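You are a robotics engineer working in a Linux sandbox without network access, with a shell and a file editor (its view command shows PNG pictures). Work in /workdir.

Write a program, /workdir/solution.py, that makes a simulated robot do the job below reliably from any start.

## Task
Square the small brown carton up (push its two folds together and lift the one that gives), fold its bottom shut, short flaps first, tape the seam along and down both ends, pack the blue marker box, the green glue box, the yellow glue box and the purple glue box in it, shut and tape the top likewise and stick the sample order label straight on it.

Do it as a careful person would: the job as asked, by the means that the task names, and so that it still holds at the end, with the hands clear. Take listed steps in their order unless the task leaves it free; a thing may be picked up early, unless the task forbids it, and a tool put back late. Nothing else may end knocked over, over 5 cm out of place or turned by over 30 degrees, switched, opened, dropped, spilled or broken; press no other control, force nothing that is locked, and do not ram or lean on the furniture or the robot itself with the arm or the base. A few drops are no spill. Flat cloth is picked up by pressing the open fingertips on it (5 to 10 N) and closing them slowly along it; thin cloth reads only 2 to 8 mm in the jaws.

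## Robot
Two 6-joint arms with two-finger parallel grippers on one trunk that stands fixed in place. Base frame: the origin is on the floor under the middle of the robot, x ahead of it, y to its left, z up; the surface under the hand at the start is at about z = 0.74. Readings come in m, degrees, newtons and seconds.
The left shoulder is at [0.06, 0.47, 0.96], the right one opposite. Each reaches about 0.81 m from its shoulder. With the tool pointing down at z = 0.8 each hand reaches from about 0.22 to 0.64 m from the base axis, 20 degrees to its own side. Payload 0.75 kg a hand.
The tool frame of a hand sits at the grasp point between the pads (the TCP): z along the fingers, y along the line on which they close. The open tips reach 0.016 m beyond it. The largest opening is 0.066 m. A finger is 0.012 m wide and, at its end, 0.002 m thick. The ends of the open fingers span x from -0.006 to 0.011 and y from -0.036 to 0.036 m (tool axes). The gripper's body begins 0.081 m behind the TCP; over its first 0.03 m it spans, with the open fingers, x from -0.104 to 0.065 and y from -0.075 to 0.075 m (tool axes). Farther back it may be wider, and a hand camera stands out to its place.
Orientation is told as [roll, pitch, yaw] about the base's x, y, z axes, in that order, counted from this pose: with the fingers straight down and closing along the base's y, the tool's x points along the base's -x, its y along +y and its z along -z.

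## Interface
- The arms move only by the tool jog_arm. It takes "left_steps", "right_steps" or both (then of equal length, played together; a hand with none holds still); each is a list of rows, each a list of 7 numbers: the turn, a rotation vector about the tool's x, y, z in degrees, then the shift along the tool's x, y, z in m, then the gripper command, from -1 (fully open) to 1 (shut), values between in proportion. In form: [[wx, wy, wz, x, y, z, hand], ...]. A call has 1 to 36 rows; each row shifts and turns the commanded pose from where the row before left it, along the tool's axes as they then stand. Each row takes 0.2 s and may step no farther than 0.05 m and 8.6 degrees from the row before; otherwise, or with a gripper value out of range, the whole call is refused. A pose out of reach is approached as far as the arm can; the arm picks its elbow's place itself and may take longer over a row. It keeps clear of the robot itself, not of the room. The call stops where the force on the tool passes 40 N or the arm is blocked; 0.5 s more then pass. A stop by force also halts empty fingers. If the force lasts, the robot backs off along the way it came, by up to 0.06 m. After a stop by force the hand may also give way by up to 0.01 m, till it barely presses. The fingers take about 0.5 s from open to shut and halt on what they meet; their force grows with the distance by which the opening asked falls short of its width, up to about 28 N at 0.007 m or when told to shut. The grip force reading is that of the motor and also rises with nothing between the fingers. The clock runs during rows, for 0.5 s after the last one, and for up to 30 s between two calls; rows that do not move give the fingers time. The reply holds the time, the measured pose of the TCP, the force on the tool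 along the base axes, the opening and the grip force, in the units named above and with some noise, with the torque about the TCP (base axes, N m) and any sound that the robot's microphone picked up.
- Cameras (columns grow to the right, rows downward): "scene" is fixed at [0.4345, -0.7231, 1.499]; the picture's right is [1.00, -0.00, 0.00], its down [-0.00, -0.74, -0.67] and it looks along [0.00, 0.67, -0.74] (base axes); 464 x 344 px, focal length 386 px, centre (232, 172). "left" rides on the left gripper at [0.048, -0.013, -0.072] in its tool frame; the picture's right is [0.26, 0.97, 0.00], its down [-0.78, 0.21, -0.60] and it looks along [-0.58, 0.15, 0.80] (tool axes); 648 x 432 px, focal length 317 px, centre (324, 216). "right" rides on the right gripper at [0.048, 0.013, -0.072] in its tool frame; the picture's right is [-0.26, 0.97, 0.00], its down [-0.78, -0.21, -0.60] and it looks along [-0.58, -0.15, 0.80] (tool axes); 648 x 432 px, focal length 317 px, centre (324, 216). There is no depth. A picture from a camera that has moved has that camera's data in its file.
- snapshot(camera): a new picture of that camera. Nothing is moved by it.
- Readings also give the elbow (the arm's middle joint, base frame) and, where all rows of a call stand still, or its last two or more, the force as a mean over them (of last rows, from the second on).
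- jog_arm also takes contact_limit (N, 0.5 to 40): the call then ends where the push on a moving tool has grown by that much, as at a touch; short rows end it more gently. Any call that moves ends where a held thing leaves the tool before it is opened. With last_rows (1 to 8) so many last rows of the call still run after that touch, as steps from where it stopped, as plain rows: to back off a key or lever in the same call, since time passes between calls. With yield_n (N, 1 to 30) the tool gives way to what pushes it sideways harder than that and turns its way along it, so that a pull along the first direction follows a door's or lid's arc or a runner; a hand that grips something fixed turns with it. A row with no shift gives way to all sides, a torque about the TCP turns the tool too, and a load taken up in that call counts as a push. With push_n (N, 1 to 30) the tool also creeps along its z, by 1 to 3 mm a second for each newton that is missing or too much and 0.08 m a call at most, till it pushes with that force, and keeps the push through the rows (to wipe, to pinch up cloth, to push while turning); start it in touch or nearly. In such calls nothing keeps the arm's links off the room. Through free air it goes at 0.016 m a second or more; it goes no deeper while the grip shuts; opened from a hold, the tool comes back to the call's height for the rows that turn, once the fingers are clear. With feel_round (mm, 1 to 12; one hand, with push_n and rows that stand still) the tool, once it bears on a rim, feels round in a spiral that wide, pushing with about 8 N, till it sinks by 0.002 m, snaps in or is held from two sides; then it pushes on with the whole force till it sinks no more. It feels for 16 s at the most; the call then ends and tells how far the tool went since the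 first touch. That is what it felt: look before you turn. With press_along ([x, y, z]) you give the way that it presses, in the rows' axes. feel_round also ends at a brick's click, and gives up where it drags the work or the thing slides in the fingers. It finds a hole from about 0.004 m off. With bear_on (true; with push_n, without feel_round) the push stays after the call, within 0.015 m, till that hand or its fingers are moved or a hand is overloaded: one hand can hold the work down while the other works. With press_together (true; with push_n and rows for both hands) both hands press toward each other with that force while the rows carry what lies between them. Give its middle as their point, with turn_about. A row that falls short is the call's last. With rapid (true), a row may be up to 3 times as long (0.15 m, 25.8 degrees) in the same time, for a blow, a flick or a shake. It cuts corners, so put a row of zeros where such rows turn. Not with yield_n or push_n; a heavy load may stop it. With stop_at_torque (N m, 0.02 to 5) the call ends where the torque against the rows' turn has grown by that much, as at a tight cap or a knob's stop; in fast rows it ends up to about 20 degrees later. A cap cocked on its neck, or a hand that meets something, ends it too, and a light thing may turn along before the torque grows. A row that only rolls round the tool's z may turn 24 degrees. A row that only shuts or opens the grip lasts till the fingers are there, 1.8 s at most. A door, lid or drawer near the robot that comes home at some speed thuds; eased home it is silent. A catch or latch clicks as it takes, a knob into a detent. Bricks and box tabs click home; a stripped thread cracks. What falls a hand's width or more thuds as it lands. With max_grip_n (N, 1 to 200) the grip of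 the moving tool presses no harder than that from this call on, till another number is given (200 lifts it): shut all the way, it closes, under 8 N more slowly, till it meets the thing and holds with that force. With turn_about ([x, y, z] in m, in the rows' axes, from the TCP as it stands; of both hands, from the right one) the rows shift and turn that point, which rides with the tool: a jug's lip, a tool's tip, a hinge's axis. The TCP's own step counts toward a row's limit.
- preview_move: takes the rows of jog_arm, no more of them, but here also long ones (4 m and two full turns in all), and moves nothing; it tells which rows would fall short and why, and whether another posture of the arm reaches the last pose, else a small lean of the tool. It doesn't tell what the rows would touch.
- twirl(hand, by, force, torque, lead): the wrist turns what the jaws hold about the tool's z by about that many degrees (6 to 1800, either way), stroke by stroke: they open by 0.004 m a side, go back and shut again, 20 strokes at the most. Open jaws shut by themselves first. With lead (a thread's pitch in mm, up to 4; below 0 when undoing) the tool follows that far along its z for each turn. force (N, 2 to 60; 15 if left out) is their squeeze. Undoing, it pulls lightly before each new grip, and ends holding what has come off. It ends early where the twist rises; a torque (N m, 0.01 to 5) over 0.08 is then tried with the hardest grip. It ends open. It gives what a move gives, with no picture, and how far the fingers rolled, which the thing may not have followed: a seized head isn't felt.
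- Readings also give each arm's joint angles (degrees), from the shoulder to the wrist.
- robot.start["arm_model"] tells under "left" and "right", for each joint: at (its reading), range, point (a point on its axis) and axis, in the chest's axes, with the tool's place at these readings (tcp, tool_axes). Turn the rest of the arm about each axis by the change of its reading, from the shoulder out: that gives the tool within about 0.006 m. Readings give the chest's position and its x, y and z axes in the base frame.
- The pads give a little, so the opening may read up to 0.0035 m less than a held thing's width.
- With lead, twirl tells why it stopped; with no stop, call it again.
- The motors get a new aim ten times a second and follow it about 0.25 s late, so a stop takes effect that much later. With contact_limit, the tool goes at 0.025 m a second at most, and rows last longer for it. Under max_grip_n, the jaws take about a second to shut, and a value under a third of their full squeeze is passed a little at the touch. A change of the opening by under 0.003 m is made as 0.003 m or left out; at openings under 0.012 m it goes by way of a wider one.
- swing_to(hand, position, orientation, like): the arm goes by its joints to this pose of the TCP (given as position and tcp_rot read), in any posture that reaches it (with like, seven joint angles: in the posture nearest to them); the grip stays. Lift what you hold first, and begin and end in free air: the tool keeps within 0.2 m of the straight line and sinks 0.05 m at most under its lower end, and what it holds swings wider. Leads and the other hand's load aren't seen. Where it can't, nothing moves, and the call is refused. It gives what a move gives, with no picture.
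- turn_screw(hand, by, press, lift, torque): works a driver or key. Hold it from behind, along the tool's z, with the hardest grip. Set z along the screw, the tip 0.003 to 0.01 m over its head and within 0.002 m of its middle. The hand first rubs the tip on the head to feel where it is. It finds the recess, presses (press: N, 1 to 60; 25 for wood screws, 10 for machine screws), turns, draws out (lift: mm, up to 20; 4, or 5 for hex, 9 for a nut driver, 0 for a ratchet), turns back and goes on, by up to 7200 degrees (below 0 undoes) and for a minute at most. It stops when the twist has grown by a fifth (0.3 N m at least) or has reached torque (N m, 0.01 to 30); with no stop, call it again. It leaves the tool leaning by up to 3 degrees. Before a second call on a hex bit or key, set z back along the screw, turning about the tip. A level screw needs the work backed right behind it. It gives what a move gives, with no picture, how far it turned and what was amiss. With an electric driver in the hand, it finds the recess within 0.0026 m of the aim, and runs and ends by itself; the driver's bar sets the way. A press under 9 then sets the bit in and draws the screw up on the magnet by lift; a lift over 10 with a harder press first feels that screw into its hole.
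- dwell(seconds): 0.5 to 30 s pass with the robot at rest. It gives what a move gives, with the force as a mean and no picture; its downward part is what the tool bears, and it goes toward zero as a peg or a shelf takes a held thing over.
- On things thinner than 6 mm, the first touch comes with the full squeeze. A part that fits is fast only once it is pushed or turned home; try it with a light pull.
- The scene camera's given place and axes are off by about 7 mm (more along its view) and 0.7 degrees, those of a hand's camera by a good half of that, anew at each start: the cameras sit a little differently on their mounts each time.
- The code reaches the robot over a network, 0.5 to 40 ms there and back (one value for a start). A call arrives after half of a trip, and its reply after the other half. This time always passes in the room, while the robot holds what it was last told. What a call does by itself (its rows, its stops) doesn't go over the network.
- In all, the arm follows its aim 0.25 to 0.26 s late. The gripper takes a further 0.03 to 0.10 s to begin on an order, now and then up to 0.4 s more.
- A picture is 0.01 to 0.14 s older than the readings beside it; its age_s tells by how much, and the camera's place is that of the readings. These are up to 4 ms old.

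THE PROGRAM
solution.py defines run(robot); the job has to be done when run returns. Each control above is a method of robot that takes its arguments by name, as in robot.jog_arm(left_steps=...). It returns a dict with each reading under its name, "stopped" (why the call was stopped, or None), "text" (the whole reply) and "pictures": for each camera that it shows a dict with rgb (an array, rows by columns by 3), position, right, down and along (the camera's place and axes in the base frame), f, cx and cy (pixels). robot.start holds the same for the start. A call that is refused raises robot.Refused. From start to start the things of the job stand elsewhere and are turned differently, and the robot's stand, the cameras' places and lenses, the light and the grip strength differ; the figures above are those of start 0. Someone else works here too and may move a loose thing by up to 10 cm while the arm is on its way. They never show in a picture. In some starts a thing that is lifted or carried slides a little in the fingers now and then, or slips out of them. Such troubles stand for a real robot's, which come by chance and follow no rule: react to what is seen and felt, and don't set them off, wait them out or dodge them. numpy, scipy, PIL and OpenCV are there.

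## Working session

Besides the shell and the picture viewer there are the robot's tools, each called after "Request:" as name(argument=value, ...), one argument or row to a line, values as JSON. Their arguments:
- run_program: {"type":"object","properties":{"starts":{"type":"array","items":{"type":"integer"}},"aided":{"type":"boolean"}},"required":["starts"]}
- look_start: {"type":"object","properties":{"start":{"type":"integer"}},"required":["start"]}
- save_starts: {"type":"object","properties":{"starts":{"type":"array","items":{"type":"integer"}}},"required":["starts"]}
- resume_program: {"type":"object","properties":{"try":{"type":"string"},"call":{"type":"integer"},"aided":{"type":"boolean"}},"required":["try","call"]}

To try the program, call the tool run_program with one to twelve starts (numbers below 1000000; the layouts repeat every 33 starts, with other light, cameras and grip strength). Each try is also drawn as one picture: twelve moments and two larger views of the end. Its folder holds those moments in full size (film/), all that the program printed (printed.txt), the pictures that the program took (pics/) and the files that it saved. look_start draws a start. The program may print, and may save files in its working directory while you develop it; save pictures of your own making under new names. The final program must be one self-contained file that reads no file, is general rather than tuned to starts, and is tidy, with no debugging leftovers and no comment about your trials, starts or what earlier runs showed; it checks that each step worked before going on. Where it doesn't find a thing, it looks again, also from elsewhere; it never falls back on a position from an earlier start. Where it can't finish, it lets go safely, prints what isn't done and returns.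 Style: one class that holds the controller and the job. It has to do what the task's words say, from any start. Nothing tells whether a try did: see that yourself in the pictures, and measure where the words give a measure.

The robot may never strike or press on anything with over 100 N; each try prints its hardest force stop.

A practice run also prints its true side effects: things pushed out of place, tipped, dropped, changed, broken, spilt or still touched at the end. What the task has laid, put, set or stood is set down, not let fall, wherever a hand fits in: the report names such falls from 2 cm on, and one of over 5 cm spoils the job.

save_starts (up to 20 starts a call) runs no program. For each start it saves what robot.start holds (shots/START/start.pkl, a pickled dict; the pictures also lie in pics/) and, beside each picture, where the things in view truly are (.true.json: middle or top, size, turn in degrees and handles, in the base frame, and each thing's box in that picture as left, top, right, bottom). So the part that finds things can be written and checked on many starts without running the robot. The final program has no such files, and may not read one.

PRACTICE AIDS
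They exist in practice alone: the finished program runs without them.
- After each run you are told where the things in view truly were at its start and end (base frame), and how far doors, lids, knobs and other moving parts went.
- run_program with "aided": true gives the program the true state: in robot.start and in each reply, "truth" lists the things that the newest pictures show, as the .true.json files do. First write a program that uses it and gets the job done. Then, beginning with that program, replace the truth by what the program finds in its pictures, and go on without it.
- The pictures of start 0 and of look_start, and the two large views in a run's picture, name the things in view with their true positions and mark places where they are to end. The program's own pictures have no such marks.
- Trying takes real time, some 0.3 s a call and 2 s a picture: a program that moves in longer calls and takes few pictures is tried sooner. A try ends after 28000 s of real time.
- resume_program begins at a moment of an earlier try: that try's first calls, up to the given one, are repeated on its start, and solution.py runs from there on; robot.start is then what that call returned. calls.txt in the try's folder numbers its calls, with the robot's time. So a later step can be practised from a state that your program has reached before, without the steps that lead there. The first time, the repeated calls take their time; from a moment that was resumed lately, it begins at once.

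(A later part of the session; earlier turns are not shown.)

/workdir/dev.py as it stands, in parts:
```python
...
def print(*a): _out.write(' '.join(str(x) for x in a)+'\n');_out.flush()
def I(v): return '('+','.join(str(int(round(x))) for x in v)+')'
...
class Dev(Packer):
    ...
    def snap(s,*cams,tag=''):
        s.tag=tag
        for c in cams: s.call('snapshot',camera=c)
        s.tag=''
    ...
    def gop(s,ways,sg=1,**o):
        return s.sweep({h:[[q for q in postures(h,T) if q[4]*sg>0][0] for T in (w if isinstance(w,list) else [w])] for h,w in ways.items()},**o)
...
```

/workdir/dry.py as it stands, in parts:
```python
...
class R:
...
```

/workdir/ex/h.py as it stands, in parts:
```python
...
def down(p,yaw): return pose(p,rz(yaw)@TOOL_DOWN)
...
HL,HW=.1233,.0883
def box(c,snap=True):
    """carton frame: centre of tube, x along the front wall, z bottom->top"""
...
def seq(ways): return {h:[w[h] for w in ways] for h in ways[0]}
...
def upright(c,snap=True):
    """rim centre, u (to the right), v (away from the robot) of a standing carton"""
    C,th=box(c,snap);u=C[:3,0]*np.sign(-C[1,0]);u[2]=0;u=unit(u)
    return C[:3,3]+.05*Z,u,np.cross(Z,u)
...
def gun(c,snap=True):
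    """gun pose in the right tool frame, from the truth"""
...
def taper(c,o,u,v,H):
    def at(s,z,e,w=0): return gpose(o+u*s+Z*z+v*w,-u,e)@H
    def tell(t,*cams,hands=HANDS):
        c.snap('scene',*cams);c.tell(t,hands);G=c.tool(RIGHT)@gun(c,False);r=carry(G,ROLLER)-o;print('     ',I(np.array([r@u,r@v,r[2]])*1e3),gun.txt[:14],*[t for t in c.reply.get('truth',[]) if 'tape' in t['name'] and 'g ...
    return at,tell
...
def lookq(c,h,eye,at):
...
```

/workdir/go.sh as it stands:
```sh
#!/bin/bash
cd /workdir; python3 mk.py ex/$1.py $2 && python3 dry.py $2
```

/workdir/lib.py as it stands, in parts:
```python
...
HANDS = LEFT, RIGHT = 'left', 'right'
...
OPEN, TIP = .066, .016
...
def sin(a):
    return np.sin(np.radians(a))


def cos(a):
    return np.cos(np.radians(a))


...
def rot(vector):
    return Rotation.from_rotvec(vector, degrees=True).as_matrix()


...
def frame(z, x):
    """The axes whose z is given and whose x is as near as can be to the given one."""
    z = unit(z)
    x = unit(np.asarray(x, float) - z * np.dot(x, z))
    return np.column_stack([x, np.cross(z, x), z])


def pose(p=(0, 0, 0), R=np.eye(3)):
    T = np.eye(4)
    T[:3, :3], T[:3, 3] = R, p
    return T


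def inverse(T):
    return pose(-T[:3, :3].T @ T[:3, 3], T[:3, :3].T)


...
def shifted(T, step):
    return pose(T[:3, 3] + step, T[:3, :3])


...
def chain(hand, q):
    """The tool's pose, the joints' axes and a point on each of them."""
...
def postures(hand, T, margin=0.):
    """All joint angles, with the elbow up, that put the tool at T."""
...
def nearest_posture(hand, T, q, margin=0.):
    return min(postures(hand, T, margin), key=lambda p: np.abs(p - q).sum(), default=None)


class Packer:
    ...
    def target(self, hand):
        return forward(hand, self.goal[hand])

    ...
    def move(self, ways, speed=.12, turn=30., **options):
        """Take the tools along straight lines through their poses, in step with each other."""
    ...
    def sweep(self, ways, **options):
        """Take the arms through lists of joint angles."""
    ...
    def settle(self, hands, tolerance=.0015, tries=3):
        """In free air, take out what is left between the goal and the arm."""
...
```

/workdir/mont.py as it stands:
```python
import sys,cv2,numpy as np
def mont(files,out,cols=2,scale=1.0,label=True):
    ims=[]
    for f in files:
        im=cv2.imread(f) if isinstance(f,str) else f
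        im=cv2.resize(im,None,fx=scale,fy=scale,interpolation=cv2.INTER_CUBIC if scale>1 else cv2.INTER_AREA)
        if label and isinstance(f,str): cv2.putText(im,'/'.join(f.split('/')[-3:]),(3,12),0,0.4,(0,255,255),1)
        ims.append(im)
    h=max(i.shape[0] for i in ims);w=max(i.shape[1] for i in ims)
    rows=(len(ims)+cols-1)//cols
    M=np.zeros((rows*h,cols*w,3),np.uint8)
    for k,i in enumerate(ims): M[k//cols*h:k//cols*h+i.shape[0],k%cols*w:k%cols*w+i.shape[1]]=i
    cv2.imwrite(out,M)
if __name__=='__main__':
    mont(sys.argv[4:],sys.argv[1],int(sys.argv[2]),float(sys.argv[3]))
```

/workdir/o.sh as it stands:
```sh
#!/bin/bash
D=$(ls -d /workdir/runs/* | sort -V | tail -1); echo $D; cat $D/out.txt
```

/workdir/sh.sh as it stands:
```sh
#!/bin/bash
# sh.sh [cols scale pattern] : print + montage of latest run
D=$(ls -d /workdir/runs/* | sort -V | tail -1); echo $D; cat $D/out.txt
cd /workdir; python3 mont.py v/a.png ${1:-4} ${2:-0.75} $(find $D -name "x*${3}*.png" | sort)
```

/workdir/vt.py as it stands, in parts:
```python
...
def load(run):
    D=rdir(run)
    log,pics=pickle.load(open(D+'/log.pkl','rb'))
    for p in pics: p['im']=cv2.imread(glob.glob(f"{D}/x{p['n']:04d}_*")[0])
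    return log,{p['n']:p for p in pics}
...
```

```bash
cd /workdir; cat runs/047_start26/out.txt; ls runs/047_start26/x*png | tail -4; python3 mont.py v/a.png 2 0.8 $(ls runs/047_start26/x*_left_* | tail -1) $(ls runs/047_start26/x*_right_* | tail -1)
```

```text
[122] pre L(309,26,946) e(-1,-4,17) F(-5,2,23) g66| R(528,-74,1075) e(1,0,0) F(-8,-6,-9) g22| BB90 FB90 LB105 LW88 RB99 
      (146,-1,-50) phi 125 tw 1 t
[124] press L(309,26,946) e(-1,-4,17) F(-6,2,22) g66| R(513,-68,1068) e(9,-5,-8) F(12,5,-1) g22| BB90 FB90 LB105 LW88 RB99 
      (137,-4,-60) phi 124 tw 2 t
[126] up L(309,26,946) e(-1,-4,17) F(-4,2,22) g66| R(493,-57,1118) e(10,-3,-9) F(4,-1,-7) g22| BB90 FB90 LB105 LW88 RB99 
      (136,-4,-9) phi 125 tw 1 t
[128] corner L(309,26,946) e(-1,-4,17) F(-4,2,20) g66| R(462,-40,1137) e(3,3,-6) F(7,8,3) g22| BB90 FB90 LB105 LW88 RB99 
      (122,0,11) phi 124 tw 1 t
129 ['heard: rip, rip']
[130] top L(309,26,946) e(-1,-4,17) F(-5,3,21) g66| R(367,2,1136) e(3,-1,8) F(3,3,0) g22| BB90 FB91 LB105 LW88 RB99 
      (29,4,11) phi 124 tw 1 t
[132] hold L(446,45,945) e(0,-2,16) F(1,0,20) g66| R(365,3,1136) e(1,-1,8) F(2,2,-2) g22| BB90 BT-3 FB91 LB105 LW88 RB99 
133 ['heard: rip, rip, rip, rip']
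[134] edge R(185,91,1111) e(3,0,6) F(2,-9,-4) g22| BB90 BT-3 FB91 LB105 LW88 RB99 
      (-108,3,12) phi 125 tw 1 t
[136] corner R(152,105,1089) e(2,-1,10) F(0,-2,4) g22| BB90 BT-3 FB91 LB105 LW88 RB99 
      (-114,1,12) phi 125 tw 2 t
137 ['heard: rip']
[138] down R(147,109,1050) e(3,1,31) F(-3,2,16) g23| BB90 BT-3 FB91 LB105 LW88 RB99 
      (-91,7,10) phi 125 tw 6 t
139 ['heard: rip, snap']
[140] off R(114,124,1057) e(2,0,-1) F(2,-11,-9) g22| BB90 BT-4 FB91 LB105 LW88 RB99 
      (-214,-6,-57) phi 126 tw -3 
[146] put R(482,-549,770) e(1,1,3) F(-10,2,13) g22| BB90 FB91 LB105 LW88 RB99 
runs/047_start26/x0142_scene_.png
runs/047_start26/x0151_left_.png
runs/047_start26/x0154_right_.png
runs/047_start26/x0156_scene_.png
```

View /workdir/v/a.png

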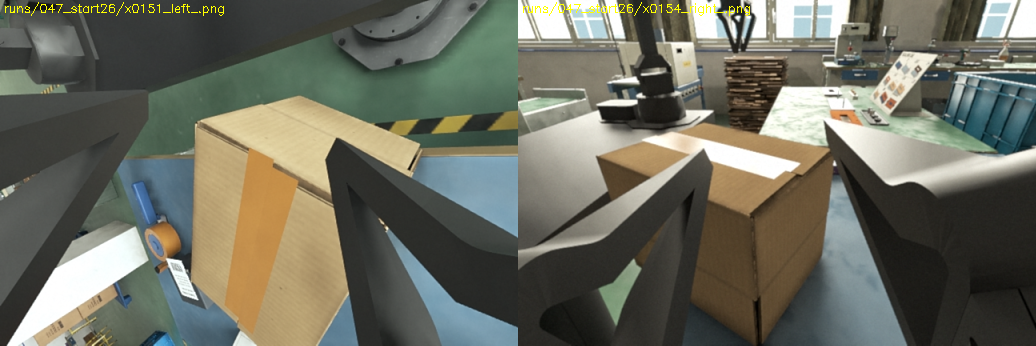

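```bash
cd /workdir; cat > ex/d2.py <<'EOF'
def job(c):
    o,u,v=upright(c);o[2]=.9285;H=inverse(gun(c));at,tell=taper(c,o,u,v,H)
    c.move({RIGHT:at(-.2,-.055,45)},speed=.08)
    c.move({LEFT:shifted(c.target(LEFT),.08*Z+.05*v),RIGHT:[at(-.2,.0,55,-.06),at(-.17,.04,55,-.14),at(.0,.05,60,-.2)]})
    c.sweep({LEFT:[lookq(c,LEFT,o-.22*u+.1*v+.16*Z,o-.1*u)]});c.snap(LEFT)
EOF
./go.sh d2 046:167; ls runs/046_start26/film | head -20
```

```text
resume /workdir/runs/046_start26 167 snapshot
dry ok
00_220s.png
01_220s.png
02_220s.png
03_220s.png
04_220s.png
05_226s.png
06_226s.png
07_233s.png
08_233s.png
09_240s.png
10_240s.png
11_242s.png
```

Request:
resume_program(
  try="runs/046_start26",
  call=167,
  aided=true,
)

```text
start 26: the program ran to its end; ended at 246 s after 6 calls; force stops 0; side effects: sample gun is still touched; picture: runs/048_start26/film.png
truly, at the start (base frame, m): small brown carton middle [0.478, -0.049, 0.742], turned -84.0 degrees; blue marker box middle [0.68, 0.209, 0.76], turned -24.0 degrees; small brown carton inside top [0.433, -0.054, 0.828], turned -84.0 degrees; green glue box middle [0.718, 0.331, 0.761], turned 36.0 degrees; yellow glue box middle [0.544, 0.165, 0.754], turned -94.0 degrees; purple glue box middle [0.562, 0.355, 0.754], turned -4.0 degrees; sample order label middle [0.636, -0.388, 0.815], turned -79.0 degrees; small brown carton left bottom flap middle [0.385, -0.024, 0.749], turned to 0.0 degrees (shut 90.0, open 0.0); small brown carton front bottom flap middle [0.385, -0.059, 0.742], turned to 0.0 degrees (shut 90.0, open 0.0); small brown carton back bottom flap middle [0.402, -0.228, 0.752], turned to 0.0 degrees (shut 90.0, open 0.0); small brown carton left wall middle [0.474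, -0.015, 0.749], turned to 2.0 degrees (shut 90.0, open 0.0); small brown carton back wall middle [0.496, -0.218, 0.752], turned to 178.0 degrees (shut 90.0, open 0.0); small brown carton left top flap middle [0.564, -0.005, 0.749], turned to 0.0 degrees (shut 90.0, open 0.0); small brown carton front top flap middle [0.571, -0.04, 0.742], turned to 0.0 degrees (shut 90.0, open 0.0); small brown carton back top flap middle [0.589, -0.209, 0.752], turned to 0.0 degrees (shut 90.0, open 0.0)
truly, at the end (base frame, m): small brown carton middle [0.34, -0.079, 0.876], turned -23.0 degrees; blue marker box middle [0.68, 0.209, 0.76], turned -24.0 degrees; small brown carton inside top [0.374, 0.001, 0.921], turned -23.0 degrees; green glue box middle [0.718, 0.331, 0.761], turned 36.0 degrees; yellow glue box middle [0.399, 0.435, 0.754], turned 119.0 degrees; purple glue box middle [0.562, 0.355, 0.754], turned -4.0 degrees; sample order label middle [0.636, -0.388, 0.815], turned -79.0 degrees; blue tape gun middle [0.137, 0.08, 0.952], turned -32.0 degrees; small brown carton left bottom flap middle [0.303, 0.03, 0.912], turned to 105.0 degrees (shut 90.0, open 0.0); small brown carton left wall middle [0.265, 0.048, 0.876], turned to 87.7 degrees (shut 90.0, open 0.0); small brown carton back bottom flap middle [0.398, 0.038, 0.927], turned to 90.5 degrees (shut 90.0, open 0.0); small brown carton front bottom flap middle [0.357, -0.039, 0.927], turned to 90.5 degrees (shut 90.0, open 0.0); small brown carton back wall middle [0.415, 0.078, 0.876], turned to 92.3 degrees (shut 90.0, open 0.0); small brown carton left top flap middle [0.265, 0.048, 0.787], turned to 0.0 degrees (shut 90.0, open 0.0); small brown carton back top flap middle [0.414, 0.077, 0.783], turned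 to 1.1 degrees (shut 90.0, open 0.0)
truly, parts that move: small brown carton left bottom flap turns from 90 (shut) to 0 (open) degrees: 0 at the start, 0 to 105.1 on the way, 105 at the end; small brown carton front bottom flap turns from 90 (shut) to 0 (open) degrees: 0 at the start, 0 to 90.6 on the way, 90.5 at the end; small brown carton back bottom flap turns from 90 (shut) to 0 (open) degrees: 0 at the start, 0 to 90.5 on the way, 90.5 at the end; small brown carton left wall turns from 90 (shut) to 0 (open) degrees: 2 at the start, 2 to 87.7 on the way, 87.7 at the end; small brown carton back wall turns from 90 (shut) to 0 (open) degrees: 178 at the start, 92.3 to 178 on the way, 92.3 at the end; small brown carton left top flap turns from 90 (shut) to 0 (open) degrees: 0 at the start, 0 to 0 on the way, 0 at the end; small brown carton front top flap turns from 90 (shut) to 0 (open) degrees: 0 at the start, 0 to 0 on the way, 0 at the end; small brown carton back top flap turns from 90 (shut) to 0 (open) degrees: 0 at the start, -3.1 to 1.9 on the way, 1.1 at the end
```

```bash
cd /workdir; python3 mont.py v/a.png 1 1 $(ls runs/048_start26/x*_left_* | tail -1)
```

```text
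(no output)
```

View /workdir/v/a.png

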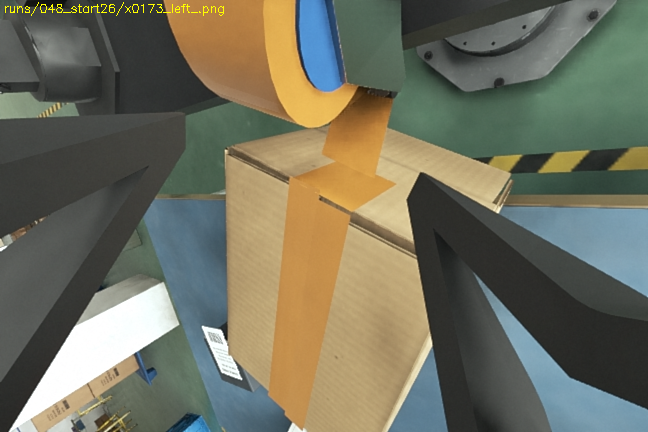

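```bash
cd /workdir; cat runs/048_start26/out.txt; cat > ex/d3.py <<'EOF'
def job(c):
    o,u,v=upright(c);o[2]=.9285;H=inverse(gun(c));at,tell=taper(c,o,u,v,H)
    c.move({RIGHT:[at(-.2,.04,55),at(0,.04,55)]})
    for e in (2,10,18,26):
        c.move({RIGHT:at(.11,.04,e,-.01)},speed=.1);c.settle([RIGHT])
        c.move({RIGHT:at(.11,.002,e,-.01)},speed=.04)
        c.move({RIGHT:at(.05,.002,e,-.01)},speed=.04);tell(f'top {e}',hands=[RIGHT])
        c.move({RIGHT:at(-.02,.07,60,-.01)},speed=.08);c.tell('off',[RIGHT])
EOF
./go.sh d3 047:140
```

```text
STOP 171 stopped in row 4 (right hand): the arm was blocked; the commanded pose is now the measured one
resume /workdir/runs/047_start26 140 snapshot
Traceback (most recent call last):
  File "solution.py", line 346, in run
    try: job(c)
         ~~~^^^
  File "/workdir/dry.py", line 26, in job
    def job(c): S['CC']=c;j(c)
                          ~^^^
  File "solution.py", line 463, in job
    c.move({RIGHT:[at(-.2,.04,55),at(0,.04,55)]})
    ~~~~~~^^^^^^^^^^^^^^^^^^^^^^^^^^^^^^^^^^^^^^^
  File "solution.py", line 250, in move
    raise Trouble(f'the {hand} arm cannot follow its way')
Trouble: the right arm cannot follow its way


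last: []
```

```bash
cd /workdir; sed -i 's/\[at(-.2,.04,55),at(0,.04,55)\]/[at(-.17,.0,60),at(-.15,.04,65),at(0,.04,55)]/' ex/d3.py; ./go.sh d3 047:140
```

```text
resume /workdir/runs/047_start26 140 snapshot
dry ok
```

Request:
resume_program(
  try="runs/047_start26",
  call=140,
  aided=true,
)

```text
start 26: the program ran to its end; ended at 262 s after 26 calls; force stops 0; side effects: sample carton back bottom is still touched; sample gun is still touched; picture: runs/049_start26/film.png
truly, at the start (base frame, m): small brown carton middle [0.478, -0.049, 0.742], turned -84.0 degrees; blue marker box middle [0.68, 0.209, 0.76], turned -24.0 degrees; small brown carton inside top [0.433, -0.054, 0.828], turned -84.0 degrees; green glue box middle [0.718, 0.331, 0.761], turned 36.0 degrees; yellow glue box middle [0.544, 0.165, 0.754], turned -94.0 degrees; purple glue box middle [0.562, 0.355, 0.754], turned -4.0 degrees; sample order label middle [0.636, -0.388, 0.815], turned -79.0 degrees; small brown carton left bottom flap middle [0.385, -0.024, 0.749], turned to 0.0 degrees (shut 90.0, open 0.0); small brown carton front bottom flap middle [0.385, -0.059, 0.742], turned to 0.0 degrees (shut 90.0, open 0.0); small brown carton back bottom flap middle [0.402, -0.228, 0.752], turned to 0.0 degrees (shut 90.0, open 0.0); small brown carton left wall middle [0.474, -0.015, 0.749], turned to 2.0 degrees (shut 90.0, open 0.0); small brown carton back wall middle [0.496, -0.218, 0.752], turned to 178.0 degrees (shut 90.0, open 0.0); small brown carton left top flap middle [0.564, -0.005, 0.749], turned to 0.0 degrees (shut 90.0, open 0.0); small brown carton front top flap middle [0.571, -0.04, 0.742], turned to 0.0 degrees (shut 90.0, open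 0.0); small brown carton back top flap middle [0.589, -0.209, 0.752], turned to 0.0 degrees (shut 90.0, open 0.0)
truly, at the end (base frame, m): blue marker box middle [0.68, 0.209, 0.76], turned -24.0 degrees; small brown carton inside top [0.373, -0.009, 0.921], turned -25.0 degrees; green glue box middle [0.718, 0.331, 0.761], turned 36.0 degrees; yellow glue box middle [0.399, 0.435, 0.754], turned 119.0 degrees; purple glue box middle [0.562, 0.355, 0.754], turned -4.0 degrees; sample order label middle [0.636, -0.388, 0.815], turned -79.0 degrees; small brown carton back bottom flap middle [0.397, 0.028, 0.927], turned to 90.5 degrees (shut 90.0, open 0.0); small brown carton back wall middle [0.416, 0.067, 0.876], turned to 92.3 degrees (shut 90.0, open 0.0); blue tape gun middle [0.328, 0.0, 1.148], turned -25.0 degrees; small brown carton right bottom flap middle [0.448, -0.043, 0.916], turned to 99.1 degrees (shut 90.0, open 0.0); small brown carton front bottom flap middle [0.354, -0.048, 0.927], turned to 90.5 degrees (shut 90.0, open 0.0); small brown carton right wall middle [0.486, -0.062, 0.876], turned to 87.7 degrees (shut 90.0, open 0.0); small brown carton left bottom flap middle [0.303, 0.022, 0.912], turned to 105.1 degrees (shut 90.0, open 0.0); small brown carton back top flap middle [0.417, 0.069, 0.783], turned to -3.4 degrees (shut 90.0, open 0.0); small brown carton left wall middle [0.266, 0.042, 0.876], turned to 87.7 degrees (shut 90.0, open 0.0); small brown carton right top flap middle [0.485, -0.062, 0.786], turned to 1.0 degrees (shut 90.0, open 0.0)
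truly, parts that move: small brown carton left bottom flap turns from 90 (shut) to 0 (open) degrees: 0 at the start, 0 to 105.1 on the way, 105.1 at the end; small brown carton front bottom flap turns from 90 (shut) to 0 (open) degrees: 0 at the start, 0 to 90.6 on the way, 90.5 at the end; small brown carton back bottom flap turns from 90 (shut) to 0 (open) degrees: 0 at the start, 0 to 90.5 on the way, 90.5 at the end; small brown carton left wall turns from 90 (shut) to 0 (open) degrees: 2 at the start, 2 to 87.7 on the way, 87.7 at the end; small brown carton back wall turns from 90 (shut) to 0 (open) degrees: 178 at the start, 92.3 to 178 on the way, 92.3 at the end; small brown carton left top flap turns from 90 (shut) to 0 (open) degrees: 0 at the start, 0 to 0 on the way, 0 at the end; small brown carton front top flap turns from 90 (shut) to 0 (open) degrees: 0 at the start, 0 to 0 on the way, 0 at the end; small brown carton back top flap turns from 90 (shut) to 0 (open) degrees: 0 at the start, -3.5 to 0.3 on the way, -3.4 at the end
```

```bash
cd /workdir; ./o.sh
```

```text
/workdir/runs/049_start26
[147] top 2 R(238,44,970) e(0,0,1) F(1,-1,-1) g22| BB90 BT-4 FB91 LB105 LW88 RB99 
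      (54,-10,13) phi 126 tw -1 
[148] off R(289,23,1186) e(1,2,-1) F(-2,-4,-5) g22| BB90 BT-4 FB91 LB105 LW88 RB99 
[153] top 10 R(244,41,996) e(0,0,0) F(1,-6,-2) g22| BB90 BT-4 FB91 LB105 LW88 RB99 
      (55,-11,13) phi 126 tw 0 t
[154] off R(289,22,1186) e(1,1,-1) F(-2,-7,-10) g22| BB90 BT-4 FB91 LB105 LW88 RB99 
[159] top 18 R(254,36,1022) e(0,-1,0) F(1,-6,-4) g22| BB90 BT-3 FB91 LB105 LW88 RB99 
      (56,-11,11) phi 126 tw -0 
[160] off R(288,22,1186) e(0,1,-1) F(-1,-7,-9) g22| BB90 BT-3 FB91 LB105 LW88 RB99 
[165] top 26 R(267,30,1047) e(0,0,1) F(0,-7,-3) g22| BB90 BT-3 FB90 LB105 LW88 RB99 
      (58,-13,13) phi 127 tw 1 t
[166] off R(287,21,1187) e(-1,1,0) F(-2,-7,-9) g22| BB90 BT-3 FB90 LB105 LW88 RB99 
```

```bash
cd /workdir; cat > ex/d3.py <<'EOF'
def job(c):
    o,u,v=upright(c);o[2]=.9285;H=inverse(gun(c));at,tell=taper(c,o,u,v,H)
    for e in (-2,8,18,28):
        c.move({RIGHT:at(.11,.04,e,-.01)},speed=.1);c.settle([RIGHT])
        c.move({RIGHT:at(.11,-.022,e,-.01)},speed=.04)
        c.move({RIGHT:at(.05,-.022,e,-.01)},speed=.04);tell(f'top {e}',hands=[RIGHT])
        c.move({RIGHT:at(-.02,.07,60,-.01)},speed=.08);c.tell('off',[RIGHT])
EOF
./go.sh d3 049:166
```

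```text
resume /workdir/runs/049_start26 166 jog_arm
dry ok
```

Request:
resume_program(
  try="runs/049_start26",
  call=166,
  aided=true,
)

```text
start 26: the program ran to its end; ended at 308 s after 27 calls; force stops 0; side effects: sample carton back bottom is still touched; sample gun is still touched; picture: runs/050_start26/film.png
truly, at the start (base frame, m): small brown carton middle [0.478, -0.049, 0.742], turned -84.0 degrees; blue marker box middle [0.68, 0.209, 0.76], turned -24.0 degrees; small brown carton inside top [0.433, -0.054, 0.828], turned -84.0 degrees; green glue box middle [0.718, 0.331, 0.761], turned 36.0 degrees; yellow glue box middle [0.544, 0.165, 0.754], turned -94.0 degrees; purple glue box middle [0.562, 0.355, 0.754], turned -4.0 degrees; sample order label middle [0.636, -0.388, 0.815], turned -79.0 degrees; small brown carton left bottom flap middle [0.385, -0.024, 0.749], turned to 0.0 degrees (shut 90.0, open 0.0); small brown carton front bottom flap middle [0.385, -0.059, 0.742], turned to 0.0 degrees (shut 90.0, open 0.0); small brown carton back bottom flap middle [0.402, -0.228, 0.752], turned to 0.0 degrees (shut 90.0, open 0.0); small brown carton left wall middle [0.474, -0.015, 0.749], turned to 2.0 degrees (shut 90.0, open 0.0); small brown carton back wall middle [0.496, -0.218, 0.752], turned to 178.0 degrees (shut 90.0, open 0.0); small brown carton left top flap middle [0.564, -0.005, 0.749], turned to 0.0 degrees (shut 90.0, open 0.0); small brown carton front top flap middle [0.571, -0.04, 0.742], turned to 0.0 degrees (shut 90.0, open 0.0); small brown carton back top flap middle [0.589, -0.209, 0.752], turned to 0.0 degrees (shut 90.0, open 0.0)
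truly, at the end (base frame, m): blue marker box middle [0.68, 0.209, 0.76], turned -24.0 degrees; small brown carton inside top [0.368, -0.006, 0.921], turned -28.0 degrees; green glue box middle [0.718, 0.331, 0.761], turned 36.0 degrees; yellow glue box middle [0.399, 0.435, 0.754], turned 119.0 degrees; purple glue box middle [0.562, 0.355, 0.754], turned -4.0 degrees; sample order label middle [0.636, -0.388, 0.815], turned -79.0 degrees; small brown carton back bottom flap middle [0.394, 0.03, 0.927], turned to 90.5 degrees (shut 90.0, open 0.0); small brown carton back wall middle [0.414, 0.068, 0.876], turned to 92.3 degrees (shut 90.0, open 0.0); blue tape gun middle [0.335, 0.001, 1.138], turned -24.0 degrees; small brown carton front bottom flap middle [0.348, -0.045, 0.927], turned to 90.6 degrees (shut 90.0, open 0.0); small brown carton left bottom flap middle [0.299, 0.029, 0.912], turned to 105.1 degrees (shut 90.0, open 0.0); small brown carton back top flap middle [0.414, 0.067, 0.783], turned to 0.5 degrees (shut 90.0, open 0.0); small brown carton left wall middle [0.263, 0.049, 0.876], turned to 87.7 degrees (shut 90.0, open 0.0); small brown carton left top flap middle [0.263, 0.049, 0.787], turned to 0.0 degrees (shut 90.0, open 0.0)
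truly, parts that move: small brown carton left bottom flap turns from 90 (shut) to 0 (open) degrees: 0 at the start, 0 to 105.1 on the way, 105.1 at the end; small brown carton front bottom flap turns from 90 (shut) to 0 (open) degrees: 0 at the start, 0 to 90.6 on the way, 90.6 at the end; small brown carton back bottom flap turns from 90 (shut) to 0 (open) degrees: 0 at the start, 0 to 90.5 on the way, 90.5 at the end; small brown carton left wall turns from 90 (shut) to 0 (open) degrees: 2 at the start, 2 to 87.7 on the way, 87.7 at the end; small brown carton back wall turns from 90 (shut) to 0 (open) degrees: 178 at the start, 92.3 to 178 on the way, 92.3 at the end; small brown carton left top flap turns from 90 (shut) to 0 (open) degrees: 0 at the start, 0 to 0 on the way, 0 at the end; small brown carton front top flap turns from 90 (shut) to 0 (open) degrees: 0 at the start, 0 to 0 on the way, 0 at the end; small brown carton back top flap turns from 90 (shut) to 0 (open) degrees: 0 at the start, -3.5 to 0.5 on the way, 0.5 at the end
```

```bash
cd /workdir; ./o.sh
```

```text
/workdir/runs/050_start26
172 ['heard: rip']
[173] top -2 R(238,47,942) e(1,1,9) F(1,-6,3) g22| BB90 FB91 LB105 LW88 RB99 
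      (55,-10,12) phi 126 tw 4 t
174 ['heard: snap']
[174] off R(291,22,1186) e(0,1,-2) F(-3,-7,-9) g22| BB90 FB91 LB105 LW88 RB99 
178 ['heard: rip']
179 ['heard: rip']
[180] top 8 R(246,43,976) e(2,0,9) F(1,-5,2) g22| BB90 FB91 LB105 LW88 RB99 
      (63,-5,11) phi 126 tw 4 t
181 ['heard: snap']
[181] off R(292,23,1186) e(1,2,-1) F(-2,-8,-8) g22| BB90 FB91 LB105 LW88 
184 ['heard: rip']
185 ['heard: rip']
[186] top 18 R(259,37,1007) e(3,0,8) F(2,-5,1) g23| BB90 FB91 LB105 LW88 
      (71,-4,12) phi 125 tw 6 t
187 ['heard: rip, snap']
[187] off R(292,21,1186) e(1,1,-1) F(-2,-8,-9) g22| BB90 FB91 LB105 LW88 
190 ['heard: rip']
191 ['heard: rip']
[192] top 28 R(277,28,1039) e(3,-1,10) F(0,-6,2) g23| BB90 FB91 LB105 LW88 
      (77,-4,11) phi 126 tw 6 t
193 ['heard: snap']
[193] off R(292,22,1185) e(1,1,-2) F(-2,-7,-9) g22| BB90 FB91 LB105 LW88 
```

```bash
cd /workdir; cat > ex/d4.py <<'EOF'
def job(c):
    o,u,v=upright(c);o[2]=.9285;H=inverse(gun(c));at,tell=taper(c,o,u,v,H)
    c.move({RIGHT:[at(.1,.04,72),at(.15,.02,75),at(.15,-.05,80)]},speed=.1)
    for e,p in ((80,.028),(86,.028),(92,.016),(92,.028)):
        c.move({RIGHT:at(.145,-.075,e)},speed=.1);c.settle([RIGHT]);c.tell('free',[RIGHT])
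        c.move({RIGHT:at(.135-p,-.075,e)},speed=.04)
        c.move({RIGHT:at(.135-p,-.02,e-4)},speed=.04);tell(f'far {e} {p}',hands=[RIGHT])
        c.move({RIGHT:[at(.145,-.02,80),at(.145,.02,75),at(.1,.05,65)]},speed=.08);c.tell('off',[RIGHT])
        c.move({RIGHT:[at(.145,.02,75),at(.145,-.05,80)]},speed=.1)
EOF
./go.sh d4 050:193
```

```text
resume /workdir/runs/050_start26 193 jog_arm
dry ok
```

Request:
resume_program(
  try="runs/050_start26",
  call=193,
  aided=true,
)

```text
start 26: the program ran to its end; ended at 363 s after 35 calls; force stops 0; side effects: sample carton back bottom is still touched; sample gun is still touched; picture: runs/051_start26/film.png
truly, at the start (base frame, m): small brown carton middle [0.478, -0.049, 0.742], turned -84.0 degrees; blue marker box middle [0.68, 0.209, 0.76], turned -24.0 degrees; small brown carton inside top [0.433, -0.054, 0.828], turned -84.0 degrees; green glue box middle [0.718, 0.331, 0.761], turned 36.0 degrees; yellow glue box middle [0.544, 0.165, 0.754], turned -94.0 degrees; purple glue box middle [0.562, 0.355, 0.754], turned -4.0 degrees; sample order label middle [0.636, -0.388, 0.815], turned -79.0 degrees; small brown carton left bottom flap middle [0.385, -0.024, 0.749], turned to 0.0 degrees (shut 90.0, open 0.0); small brown carton front bottom flap middle [0.385, -0.059, 0.742], turned to 0.0 degrees (shut 90.0, open 0.0); small brown carton back bottom flap middle [0.402, -0.228, 0.752], turned to 0.0 degrees (shut 90.0, open 0.0); small brown carton left wall middle [0.474, -0.015, 0.749], turned to 2.0 degrees (shut 90.0, open 0.0); small brown carton back wall middle [0.496, -0.218, 0.752], turned to 178.0 degrees (shut 90.0, open 0.0); small brown carton left top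 flap middle [0.564, -0.005, 0.749], turned to 0.0 degrees (shut 90.0, open 0.0); small brown carton front top flap middle [0.571, -0.04, 0.742], turned to 0.0 degrees (shut 90.0, open 0.0); small brown carton back top flap middle [0.589, -0.209, 0.752], turned to 0.0 degrees (shut 90.0, open 0.0)
truly, at the end (base frame, m): blue marker box middle [0.68, 0.209, 0.76], turned -24.0 degrees; small brown carton inside top [0.368, -0.006, 0.921], turned -28.0 degrees; green glue box middle [0.718, 0.331, 0.761], turned 36.0 degrees; yellow glue box middle [0.399, 0.435, 0.754], turned 119.0 degrees; purple glue box middle [0.562, 0.355, 0.754], turned -4.0 degrees; sample order label middle [0.636, -0.388, 0.815], turned -79.0 degrees; small brown carton back bottom flap middle [0.395, 0.03, 0.927], turned to 90.5 degrees (shut 90.0, open 0.0); small brown carton back wall middle [0.415, 0.068, 0.876], turned to 92.3 degrees (shut 90.0, open 0.0); small brown carton right bottom flap middle [0.442, -0.043, 0.916], turned to 99.1 degrees (shut 90.0, open 0.0); blue tape gun middle [0.525, -0.085, 1.014], turned -25.0 degrees; small brown carton front bottom flap middle [0.348, -0.044, 0.927], turned to 90.5 degrees (shut 90.0, open 0.0); small brown carton right wall middle [0.479, -0.064, 0.876], turned to 87.7 degrees (shut 90.0, open 0.0); small brown carton left bottom flap middle [0.3, 0.029, 0.912], turned to 105.1 degrees (shut 90.0, open 0.0); small brown carton back top flap middle [0.415, 0.068, 0.783], turned to 0.7 degrees (shut 90.0, open 0.0); small brown carton left wall middle [0.264, 0.05, 0.876], turned to 87.7 degrees (shut 90.0, open 0.0); small brown carton left top flap middle [0.264, 0.05, 0.787], turned to 0.0 degrees (shut 90.0, open 0.0)
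truly, parts that move: small brown carton left bottom flap turns from 90 (shut) to 0 (open) degrees: 0 at the start, 0 to 105.1 on the way, 105.1 at the end; small brown carton front bottom flap turns from 90 (shut) to 0 (open) degrees: 0 at the start, 0 to 90.6 on the way, 90.5 at the end; small brown carton back bottom flap turns from 90 (shut) to 0 (open) degrees: 0 at the start, 0 to 90.5 on the way, 90.5 at the end; small brown carton left wall turns from 90 (shut) to 0 (open) degrees: 2 at the start, 2 to 87.7 on the way, 87.7 at the end; small brown carton back wall turns from 90 (shut) to 0 (open) degrees: 178 at the start, 92.3 to 178 on the way, 92.3 at the end; small brown carton left top flap turns from 90 (shut) to 0 (open) degrees: 0 at the start, 0 to 0 on the way, 0 at the end; small brown carton front top flap turns from 90 (shut) to 0 (open) degrees: 0 at the start, 0 to 0 on the way, 0 at the end; small brown carton back top flap turns from 90 (shut) to 0 (open) degrees: 0 at the start, -3.4 to 0.7 on the way, 0.7 at the end
```

```bash
cd /workdir; ./o.sh
```

```text
/workdir/runs/051_start26
[198] free R(496,-73,1063) e(0,0,0) F(7,6,-3) g22| BB90 FB91 LB105 LW88 
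200 ['heard: rip']
[201] far 80 0.028 R(461,-55,1111) e(11,-7,-6) F(1,-5,-8) g22| BB90 FB91 LB105 LW88 
      (137,-2,-24) phi 125 tw 4 t
[202] off R(411,-23,1171) e(2,3,-8) F(5,7,-1) g22| BB90 FB90 LB105 LW88 
203 ['heard: snap']
[207] free R(516,-83,1059) e(1,0,-3) F(7,5,-3) g22| BB90 FB90 LB105 LW88 
209 ['heard: rip']
[210] far 86 0.028 R(479,-66,1117) e(10,-8,-1) F(-1,-7,-7) g22| BB90 FB90 LB105 LW88 
      (137,0,-22) phi 125 tw 4 t
[211] off R(411,-23,1173) e(2,3,-6) F(6,8,-1) g22| BB90 FB90 LB105 LW88 
212 ['heard: snap']
[216] free R(534,-94,1059) e(0,0,1) F(3,2,-5) g22| BB90 FB90 LB105 LW88 
[219] far 92 0.016 R(507,-81,1117) e(8,-7,1) F(-3,-7,-8) g22| BB90 FB90 LB105 LW88 
      (137,1,-21) phi 125 tw 2 t
[220] off R(410,-22,1170) e(2,4,-9) F(2,2,-5) g22| BB90 FB90 LB105 LW88 
[223] free R(535,-94,1058) e(1,-1,0) F(6,4,-2) g22| BB90 FB90 LB105 LW88 
[226] far 92 0.028 R(499,-75,1112) e(11,-7,-4) F(-2,-7,-9) g22| BB90 FB90 LB105 LW88 
      (136,0,-28) phi 125 tw 4 t
227 ['heard: rip']
[227] off R(411,-23,1173) e(3,3,-7) F(6,8,2) g22| BB90 FB90 LB105 LW88 
228 ['heard: snap']
```

```bash
cd /workdir
cat >> ex/h.py <<'EOF'
def tclamp(p,a,rho,over,half,g0=30,sg=1):
    """p clamp centre, a: horizontal axis towards the LEFT hand, rho roll about a"""
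    out={};R=rot(a*rho);x=R@-Z;g=g0*cos(rho)
    for h,s in((LEFT,1),(RIGHT,-1)):
        d=-s*a*cos(g)+x*sin(g);T=frame(d,-sg*(x*cos(g)+s*a*sin(g)))
        out[h]=pose(p+s*a*(half-over+.007*abs(sin(g)))-d*TIP,T)
    return out
EOF
cat > ex/d5.py <<'EOF'
def job(c):
    o,u,v=upright(c);p=o-.067*Z;sg=1
    def at(rho,over=.016,z=None):
        hh=(.12*cos(rho) if abs(rho)<90 else -.07*cos(rho))
        hh=max(.12*cos(rho),-.07*cos(rho))+.1233*abs(sin(rho))
        return tclamp(np.array([p[0],p[1],.74+hh+(.02 if z is None else z)]),v,rho,over,HW,sg=sg)
    for sr in(1,-1):
      for h in HANDS:
        for q in postures(h,at(0)[h]):
            Q=[q]
            for r in range(5,181,5):
                n=nearest_posture(h,at(sr*r)[h],Q[-1])
                if n is None or np.abs(n-Q[-1]).max()>40: break
                Q.append(n)
            print(sr,h,len(Q),I(Q[0]),I(Q[len(Q)//2]),I(Q[-1]),'min q5',np.abs(np.array(Q)[:,4]).min().round())
    print(rot(v*90)@-Z,u)
EOF
./go.sh d5 047:156; cat /tmp/dry/out.txt
```

```text
resume /workdir/runs/047_start26 156 snapshot
dry ok
1 left 27 (27,41,81,64,74,62) (24,54,66,79,99,125) (25,38,98,91,72,174) min q5 72.0
1 left 37 (27,41,81,-116,-74,-118) (24,54,79,-92,-92,-43) (27,47,81,-114,-72,56) min q5 65.0
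1 right 21 (49,17,126,150,26,20) (39,19,125,128,53,79) (52,32,131,172,72,102) min q5 26.0
1 right 37 (49,17,126,-30,-26,-160) (48,35,130,-17,-75,-86) (49,26,126,-23,-34,12) min q5 26.0
-1 left 37 (27,41,81,64,74,62) (24,54,79,88,92,-43) (27,47,81,66,72,-124) min q5 67.0
-1 left 10 (27,41,81,-116,-74,-118) (26,32,93,-104,-67,-147) (25,32,98,-93,-70,-175) min q5 67.0
-1 right 3 (49,17,126,150,26,20) (51,15,126,157,23,10) (52,14,127,166,22,-1) min q5 22.0
-1 right 2 (49,17,126,-30,-26,-160) (51,15,126,-23,-23,-170) (51,15,126,-23,-23,-170) min q5 23.0
[-0.898  0.439  0.   ] [ 0.898 -0.439  0.   ]
```

```bash
cd /workdir; cat > ex/d5.py <<'EOF'
def job(c):
    o,u,v=upright(c);p=o-.067*Z
    def at(rho,over=.016,z=.02):
        hh=max(.12*cos(rho),-.07*cos(rho))+.1233*abs(sin(rho))
        return tclamp(np.array([p[0],p[1],.74+hh+z]),v,rho,over,HW)
    P=at(0,-.04,0)
    c.gop({h:[shifted(P[h],.15*Z),P[h]] for h in HANDS},sg=-1);c.move(at(0,-.008,0));c.settle(HANDS);c.snap('scene');c.tell('pre')
    c.move(at(0,.016,0),speed=.03);c.snap('scene');c.tell('clamp')
    c.move(at(0),speed=.04);c.snap('scene');c.tell('lift')
    for aa in((15,30,45),(60,75,90),(105,120,135),(150,165,180)):
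        c.move(seq([at(a) for a in aa]),speed=.08,turn=25);c.snap('scene');c.tell(f'roll {aa}');C,th=box(c,False);print('   ',I(C[:3,3]*1e3),C[:3,2],th)
    c.move(at(180,z=-.002),speed=.03);c.snap('scene');c.tell('down')
    c.move(at(180,-.03,z=-.002),speed=.04);c.snap('scene');c.tell('free')
    c.move({h:shifted(at(180,-.05)[h],.2*Z) for h in HANDS});c.snap('scene',LEFT,RIGHT)
EOF
./go.sh d5 047:156
```

```text
resume /workdir/runs/047_start26 156 snapshot
dry ok
```

Request:
resume_program(
  try="runs/047_start26",
  call=156,
  aided=true,
)

```text
start 26: the program ran to its end; ended at 293 s after 26 calls; force stops 1, the hardest at 40 N; side effects: none; picture: runs/052_start26/film.png
truly, at the start (base frame, m): small brown carton middle [0.478, -0.049, 0.742], turned -84.0 degrees; blue marker box middle [0.68, 0.209, 0.76], turned -24.0 degrees; small brown carton inside top [0.433, -0.054, 0.828], turned -84.0 degrees; green glue box middle [0.718, 0.331, 0.761], turned 36.0 degrees; yellow glue box middle [0.544, 0.165, 0.754], turned -94.0 degrees; purple glue box middle [0.562, 0.355, 0.754], turned -4.0 degrees; sample order label middle [0.636, -0.388, 0.815], turned -79.0 degrees; small brown carton left bottom flap middle [0.385, -0.024, 0.749], turned to 0.0 degrees (shut 90.0, open 0.0); small brown carton front bottom flap middle [0.385, -0.059, 0.742], turned to 0.0 degrees (shut 90.0, open 0.0); small brown carton back bottom flap middle [0.402, -0.228, 0.752], turned to 0.0 degrees (shut 90.0, open 0.0); small brown carton left wall middle [0.474, -0.015, 0.749], turned to 2.0 degrees (shut 90.0, open 0.0); small brown carton back wall middle [0.496, -0.218, 0.752], turned to 178.0 degrees (shut 90.0, open 0.0); small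 brown carton left top flap middle [0.564, -0.005, 0.749], turned to 0.0 degrees (shut 90.0, open 0.0); small brown carton front top flap middle [0.571, -0.04, 0.742], turned to 0.0 degrees (shut 90.0, open 0.0); small brown carton back top flap middle [0.589, -0.209, 0.752], turned to 0.0 degrees (shut 90.0, open 0.0)
truly, at the end (base frame, m): small brown carton middle [0.377, -0.066, 0.876], turned -26.0 degrees; blue marker box middle [0.68, 0.209, 0.76], turned -24.0 degrees; small brown carton inside top [0.415, 0.012, 0.921], turned -26.0 degrees; green glue box middle [0.718, 0.331, 0.761], turned 36.0 degrees; yellow glue box middle [0.399, 0.435, 0.754], turned 119.0 degrees; purple glue box middle [0.562, 0.355, 0.754], turned -4.0 degrees; sample order label middle [0.636, -0.388, 0.815], turned -79.0 degrees; small brown carton back bottom flap middle [0.44, 0.048, 0.927], turned to 90.4 degrees (shut 90.0, open 0.0); small brown carton back wall middle [0.458, 0.087, 0.876], turned to 92.3 degrees (shut 90.0, open 0.0); small brown carton front bottom flap middle [0.396, -0.027, 0.927], turned to 90.6 degrees (shut 90.0, open 0.0); small brown carton left bottom flap middle [0.345, 0.044, 0.912], turned to 104.7 degrees (shut 90.0, open 0.0); small brown carton right bottom flap middle [0.49, -0.022, 0.916], turned to 99.1 degrees (shut 90.0, open 0.0); small brown carton left wall middle [0.308, 0.063, 0.876], turned to 87.7 degrees (shut 90.0, open 0.0); small brown carton back top flap middle [0.458, 0.087, 0.783], turned to 1.0 degrees (shut 90.0, open 0.0); small brown carton left top flap middle [0.308, 0.063, 0.787], turned to 0.0 degrees (shut 90.0, open 0.0)
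truly, parts that move: small brown carton left bottom flap turns from 90 (shut) to 0 (open) degrees: 0 at the start, 0 to 105.1 on the way, 104.7 at the end; small brown carton front bottom flap turns from 90 (shut) to 0 (open) degrees: 0 at the start, 0 to 90.6 on the way, 90.6 at the end; small brown carton back bottom flap turns from 90 (shut) to 0 (open) degrees: 0 at the start, 0 to 90.5 on the way, 90.4 at the end; small brown carton left wall turns from 90 (shut) to 0 (open) degrees: 2 at the start, 2 to 87.7 on the way, 87.7 at the end; small brown carton back wall turns from 90 (shut) to 0 (open) degrees: 178 at the start, 92.3 to 178 on the way, 92.3 at the end; small brown carton left top flap turns from 90 (shut) to 0 (open) degrees: 0 at the start, 0 to 0 on the way, 0 at the end; small brown carton front top flap turns from 90 (shut) to 0 (open) degrees: 0 at the start, 0 to 0 on the way, 0 at the end; small brown carton back top flap turns from 90 (shut) to 0 (open) degrees: 0 at the start, -3.5 to 5 on the way, 1 at the end
```

```bash
cd /workdir; ./sh.sh 4 0.6 scene
```

```text
/workdir/runs/052_start26
[162] pre L(437,115,867) e(0,0,-1) F(7,-2,-3) g66| R(338,-89,867) e(1,1,-1) F(1,0,-3) g50| BB90 FB91 LB105 LW88 RB99 
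[164] clamp L(443,115,863) e(17,21,-5) F(15,16,-2) g66| R(345,-78,852) e(-3,-10,-16) F(-12,-23,2) g50| BB90 FB91 LB105 LW88 RB99 
[166] lift L(444,114,883) e(18,21,-5) F(8,17,-3) g66| R(345,-78,872) e(-2,-10,-16) F(-8,-18,-6) g50| BB90 FB91 LB105 LW88 RB99 
[168] roll (15, 30, 45) L(451,115,933) e(21,24,-3) F(4,19,2) g66| R(349,-75,926) e(-2,-5,-10) F(-8,-16,1) g50| BB90 FB91 LB105 LW88 RB99 
    (397,23,899) [-0.13   0.14  -0.982] 87.7
[170] roll (60, 75, 90) L(451,116,887) e(26,24,4) F(11,19,11) g64| R(353,-72,893) e(5,-5,10) F(-10,-17,16) g47| BB90 FB91 LB105 LW88 
    (427,8,876) [-0. -0. -1.] 87.7
[172] roll (105, 120, 135) L(440,114,891) e(18,19,-10) F(13,12,-5) g66| R(347,-74,893) e(3,-8,-8) F(-6,-15,-3) g50| BB90 FB91 LB105 LW88 RB99 
    (416,8,879) [-0.02  0.02 -1.  ] 87.7
[174] roll (150, 165, 180) L(441,111,832) e(15,18,-6) F(0,16,2) g66| R(346,-75,830) e(-1,-7,-8) F(-9,-16,7) g50| BB90 FB91 LB105 LW88 RB99 
    (414,7,876) [-0. -0. -1.] 87.7
STOP 175 stopped in row 5 (right hand): the force on the tool passed its limit at 40 N (the readings are from after the stop); the commanded pose is now the measured one
[176] down L(446,118,829) e(0,0,0) F(4,2,0) g66| R(349,-69,828) e(0,0,0) F(-1,-3,4) g50| BB90 BT5 FB91 LB105 LW88 RB99 
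[178] free L(446,133,816) e(0,-2,0) F(-4,1,2) g66| R(327,-111,815) e(0,-2,-1) F(3,3,-4) g50| BB90 FB91 LB105 LW88 RB99 
```

View /workdir/v/a.png

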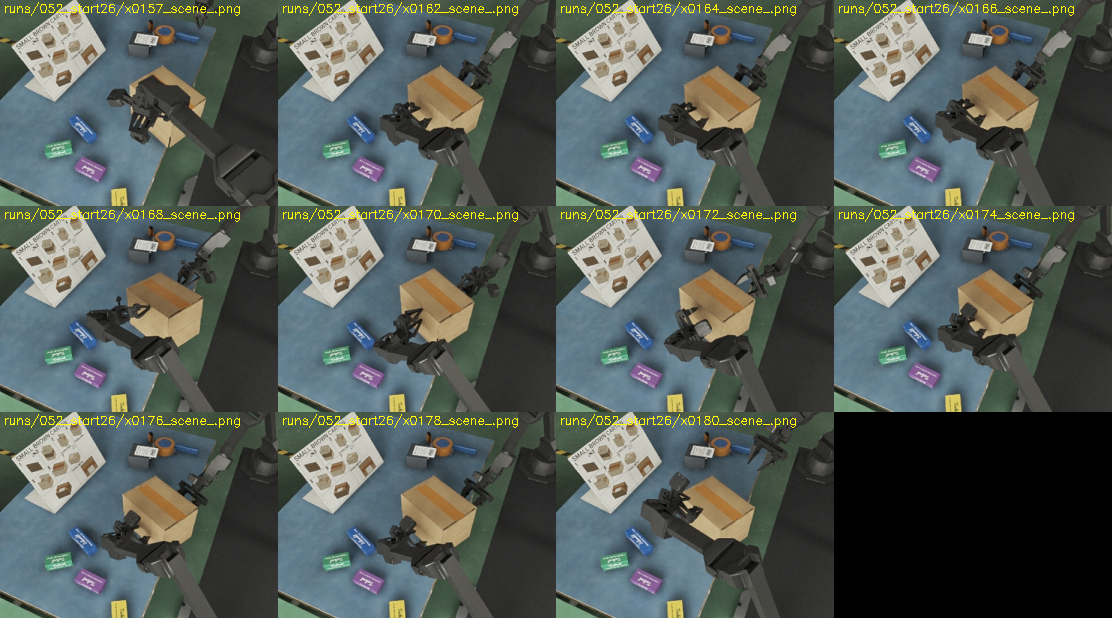

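```bash
cd /workdir; python3 mk.py lib; cat > an6.py <<'EOF'
from lib import *
import pickle,glob
np.set_printoptions(precision=3,suppress=True,linewidth=200)
D={h:[] for h in HANDS}
for d in sorted(glob.glob('runs/0[2-5]*')):
    try: log=pickle.load(open(d+'/log.pkl','rb'))[0]
    except Exception: continue
    stopped=False
    for e in log:
        r=e['r']
        if r.get('stopped'): break
        if e['kind']!='jog_arm' or 'aim' not in e: continue
        for h in HANDS:
            q=np.delete(r[h+'_joint angles'],2);qc=nearest_posture(h,e['aim'][h],q)
            if qc is None or abs(q[4])<20: continue
            T,ax,o=chain(h,q);F=np.array(r[h+'_ft_force']);M=np.array(r[h+'_wrist_torque'])
            tau=np.sum(ax*(np.cross(T[:3,3]-o,F)+M),1)
            own=np.sum(ax*np.cross(o[3]+.08*T[:3,2]-o,-9.81*Z),1)
            D[h].append(np.r_[q-qc,tau,own])
for h in HANDS:
    A=np.array(D[h]);print(h,len(A))
    for j in range(6):
        M=np.c_[A[:,6+j],A[:,12+j],np.ones(len(A))];y=A[:,j];w=np.ones(len(A))
        for _ in range(20):
            k=np.linalg.lstsq(M*w[:,None],y*w,rcond=None)[0];res=y-M@k;w=1/np.sqrt(np.maximum(np.abs(res),.05))
        print(j,k,'res',np.percentile(np.abs(res),[50,90]),'tau range',np.percentile(A[:,6+j],[2,98]))
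EOF
python3 an6.py
```

```text
left 523
0 [ 0.259  0.    -0.04 ] res [0.126 0.333] tau range [-4.226  1.374]
1 [ 0.216 -0.246  2.284] res [0.5   1.533] tau range [-9.75   3.351]
2 [ 0.163  0.467 -0.963] res [0.149 0.52 ] tau range [-5.211  2.454]
3 [0.713 0.907 0.078] res [0.162 0.47 ] tau range [-0.794  2.417]
4 [0.132 0.384 0.137] res [0.184 0.54 ] tau range [-1.379  1.843]
5 [ 3.659  0.    -0.004] res [0.187 0.529] tau range [-0.326  0.347]
right 516
0 [ 0.298  0.    -0.039] res [0.185 0.432] tau range [-6.868  2.043]
1 [0.561 0.102 0.718] res [0.68  1.519] tau range [-4.008  3.598]
2 [0.2   0.064 0.18 ] res [0.204 0.526] tau range [-2.334  4.061]
3 [ 0.662  0.626 -0.005] res [0.197 0.532] tau range [-1.832  1.419]
4 [-0.015  0.699 -0.035] res [0.22  0.559] tau range [-2.311  2.318]
5 [ 3.588 -0.    -0.065] res [0.164 0.436] tau range [-0.409  0.342]
```

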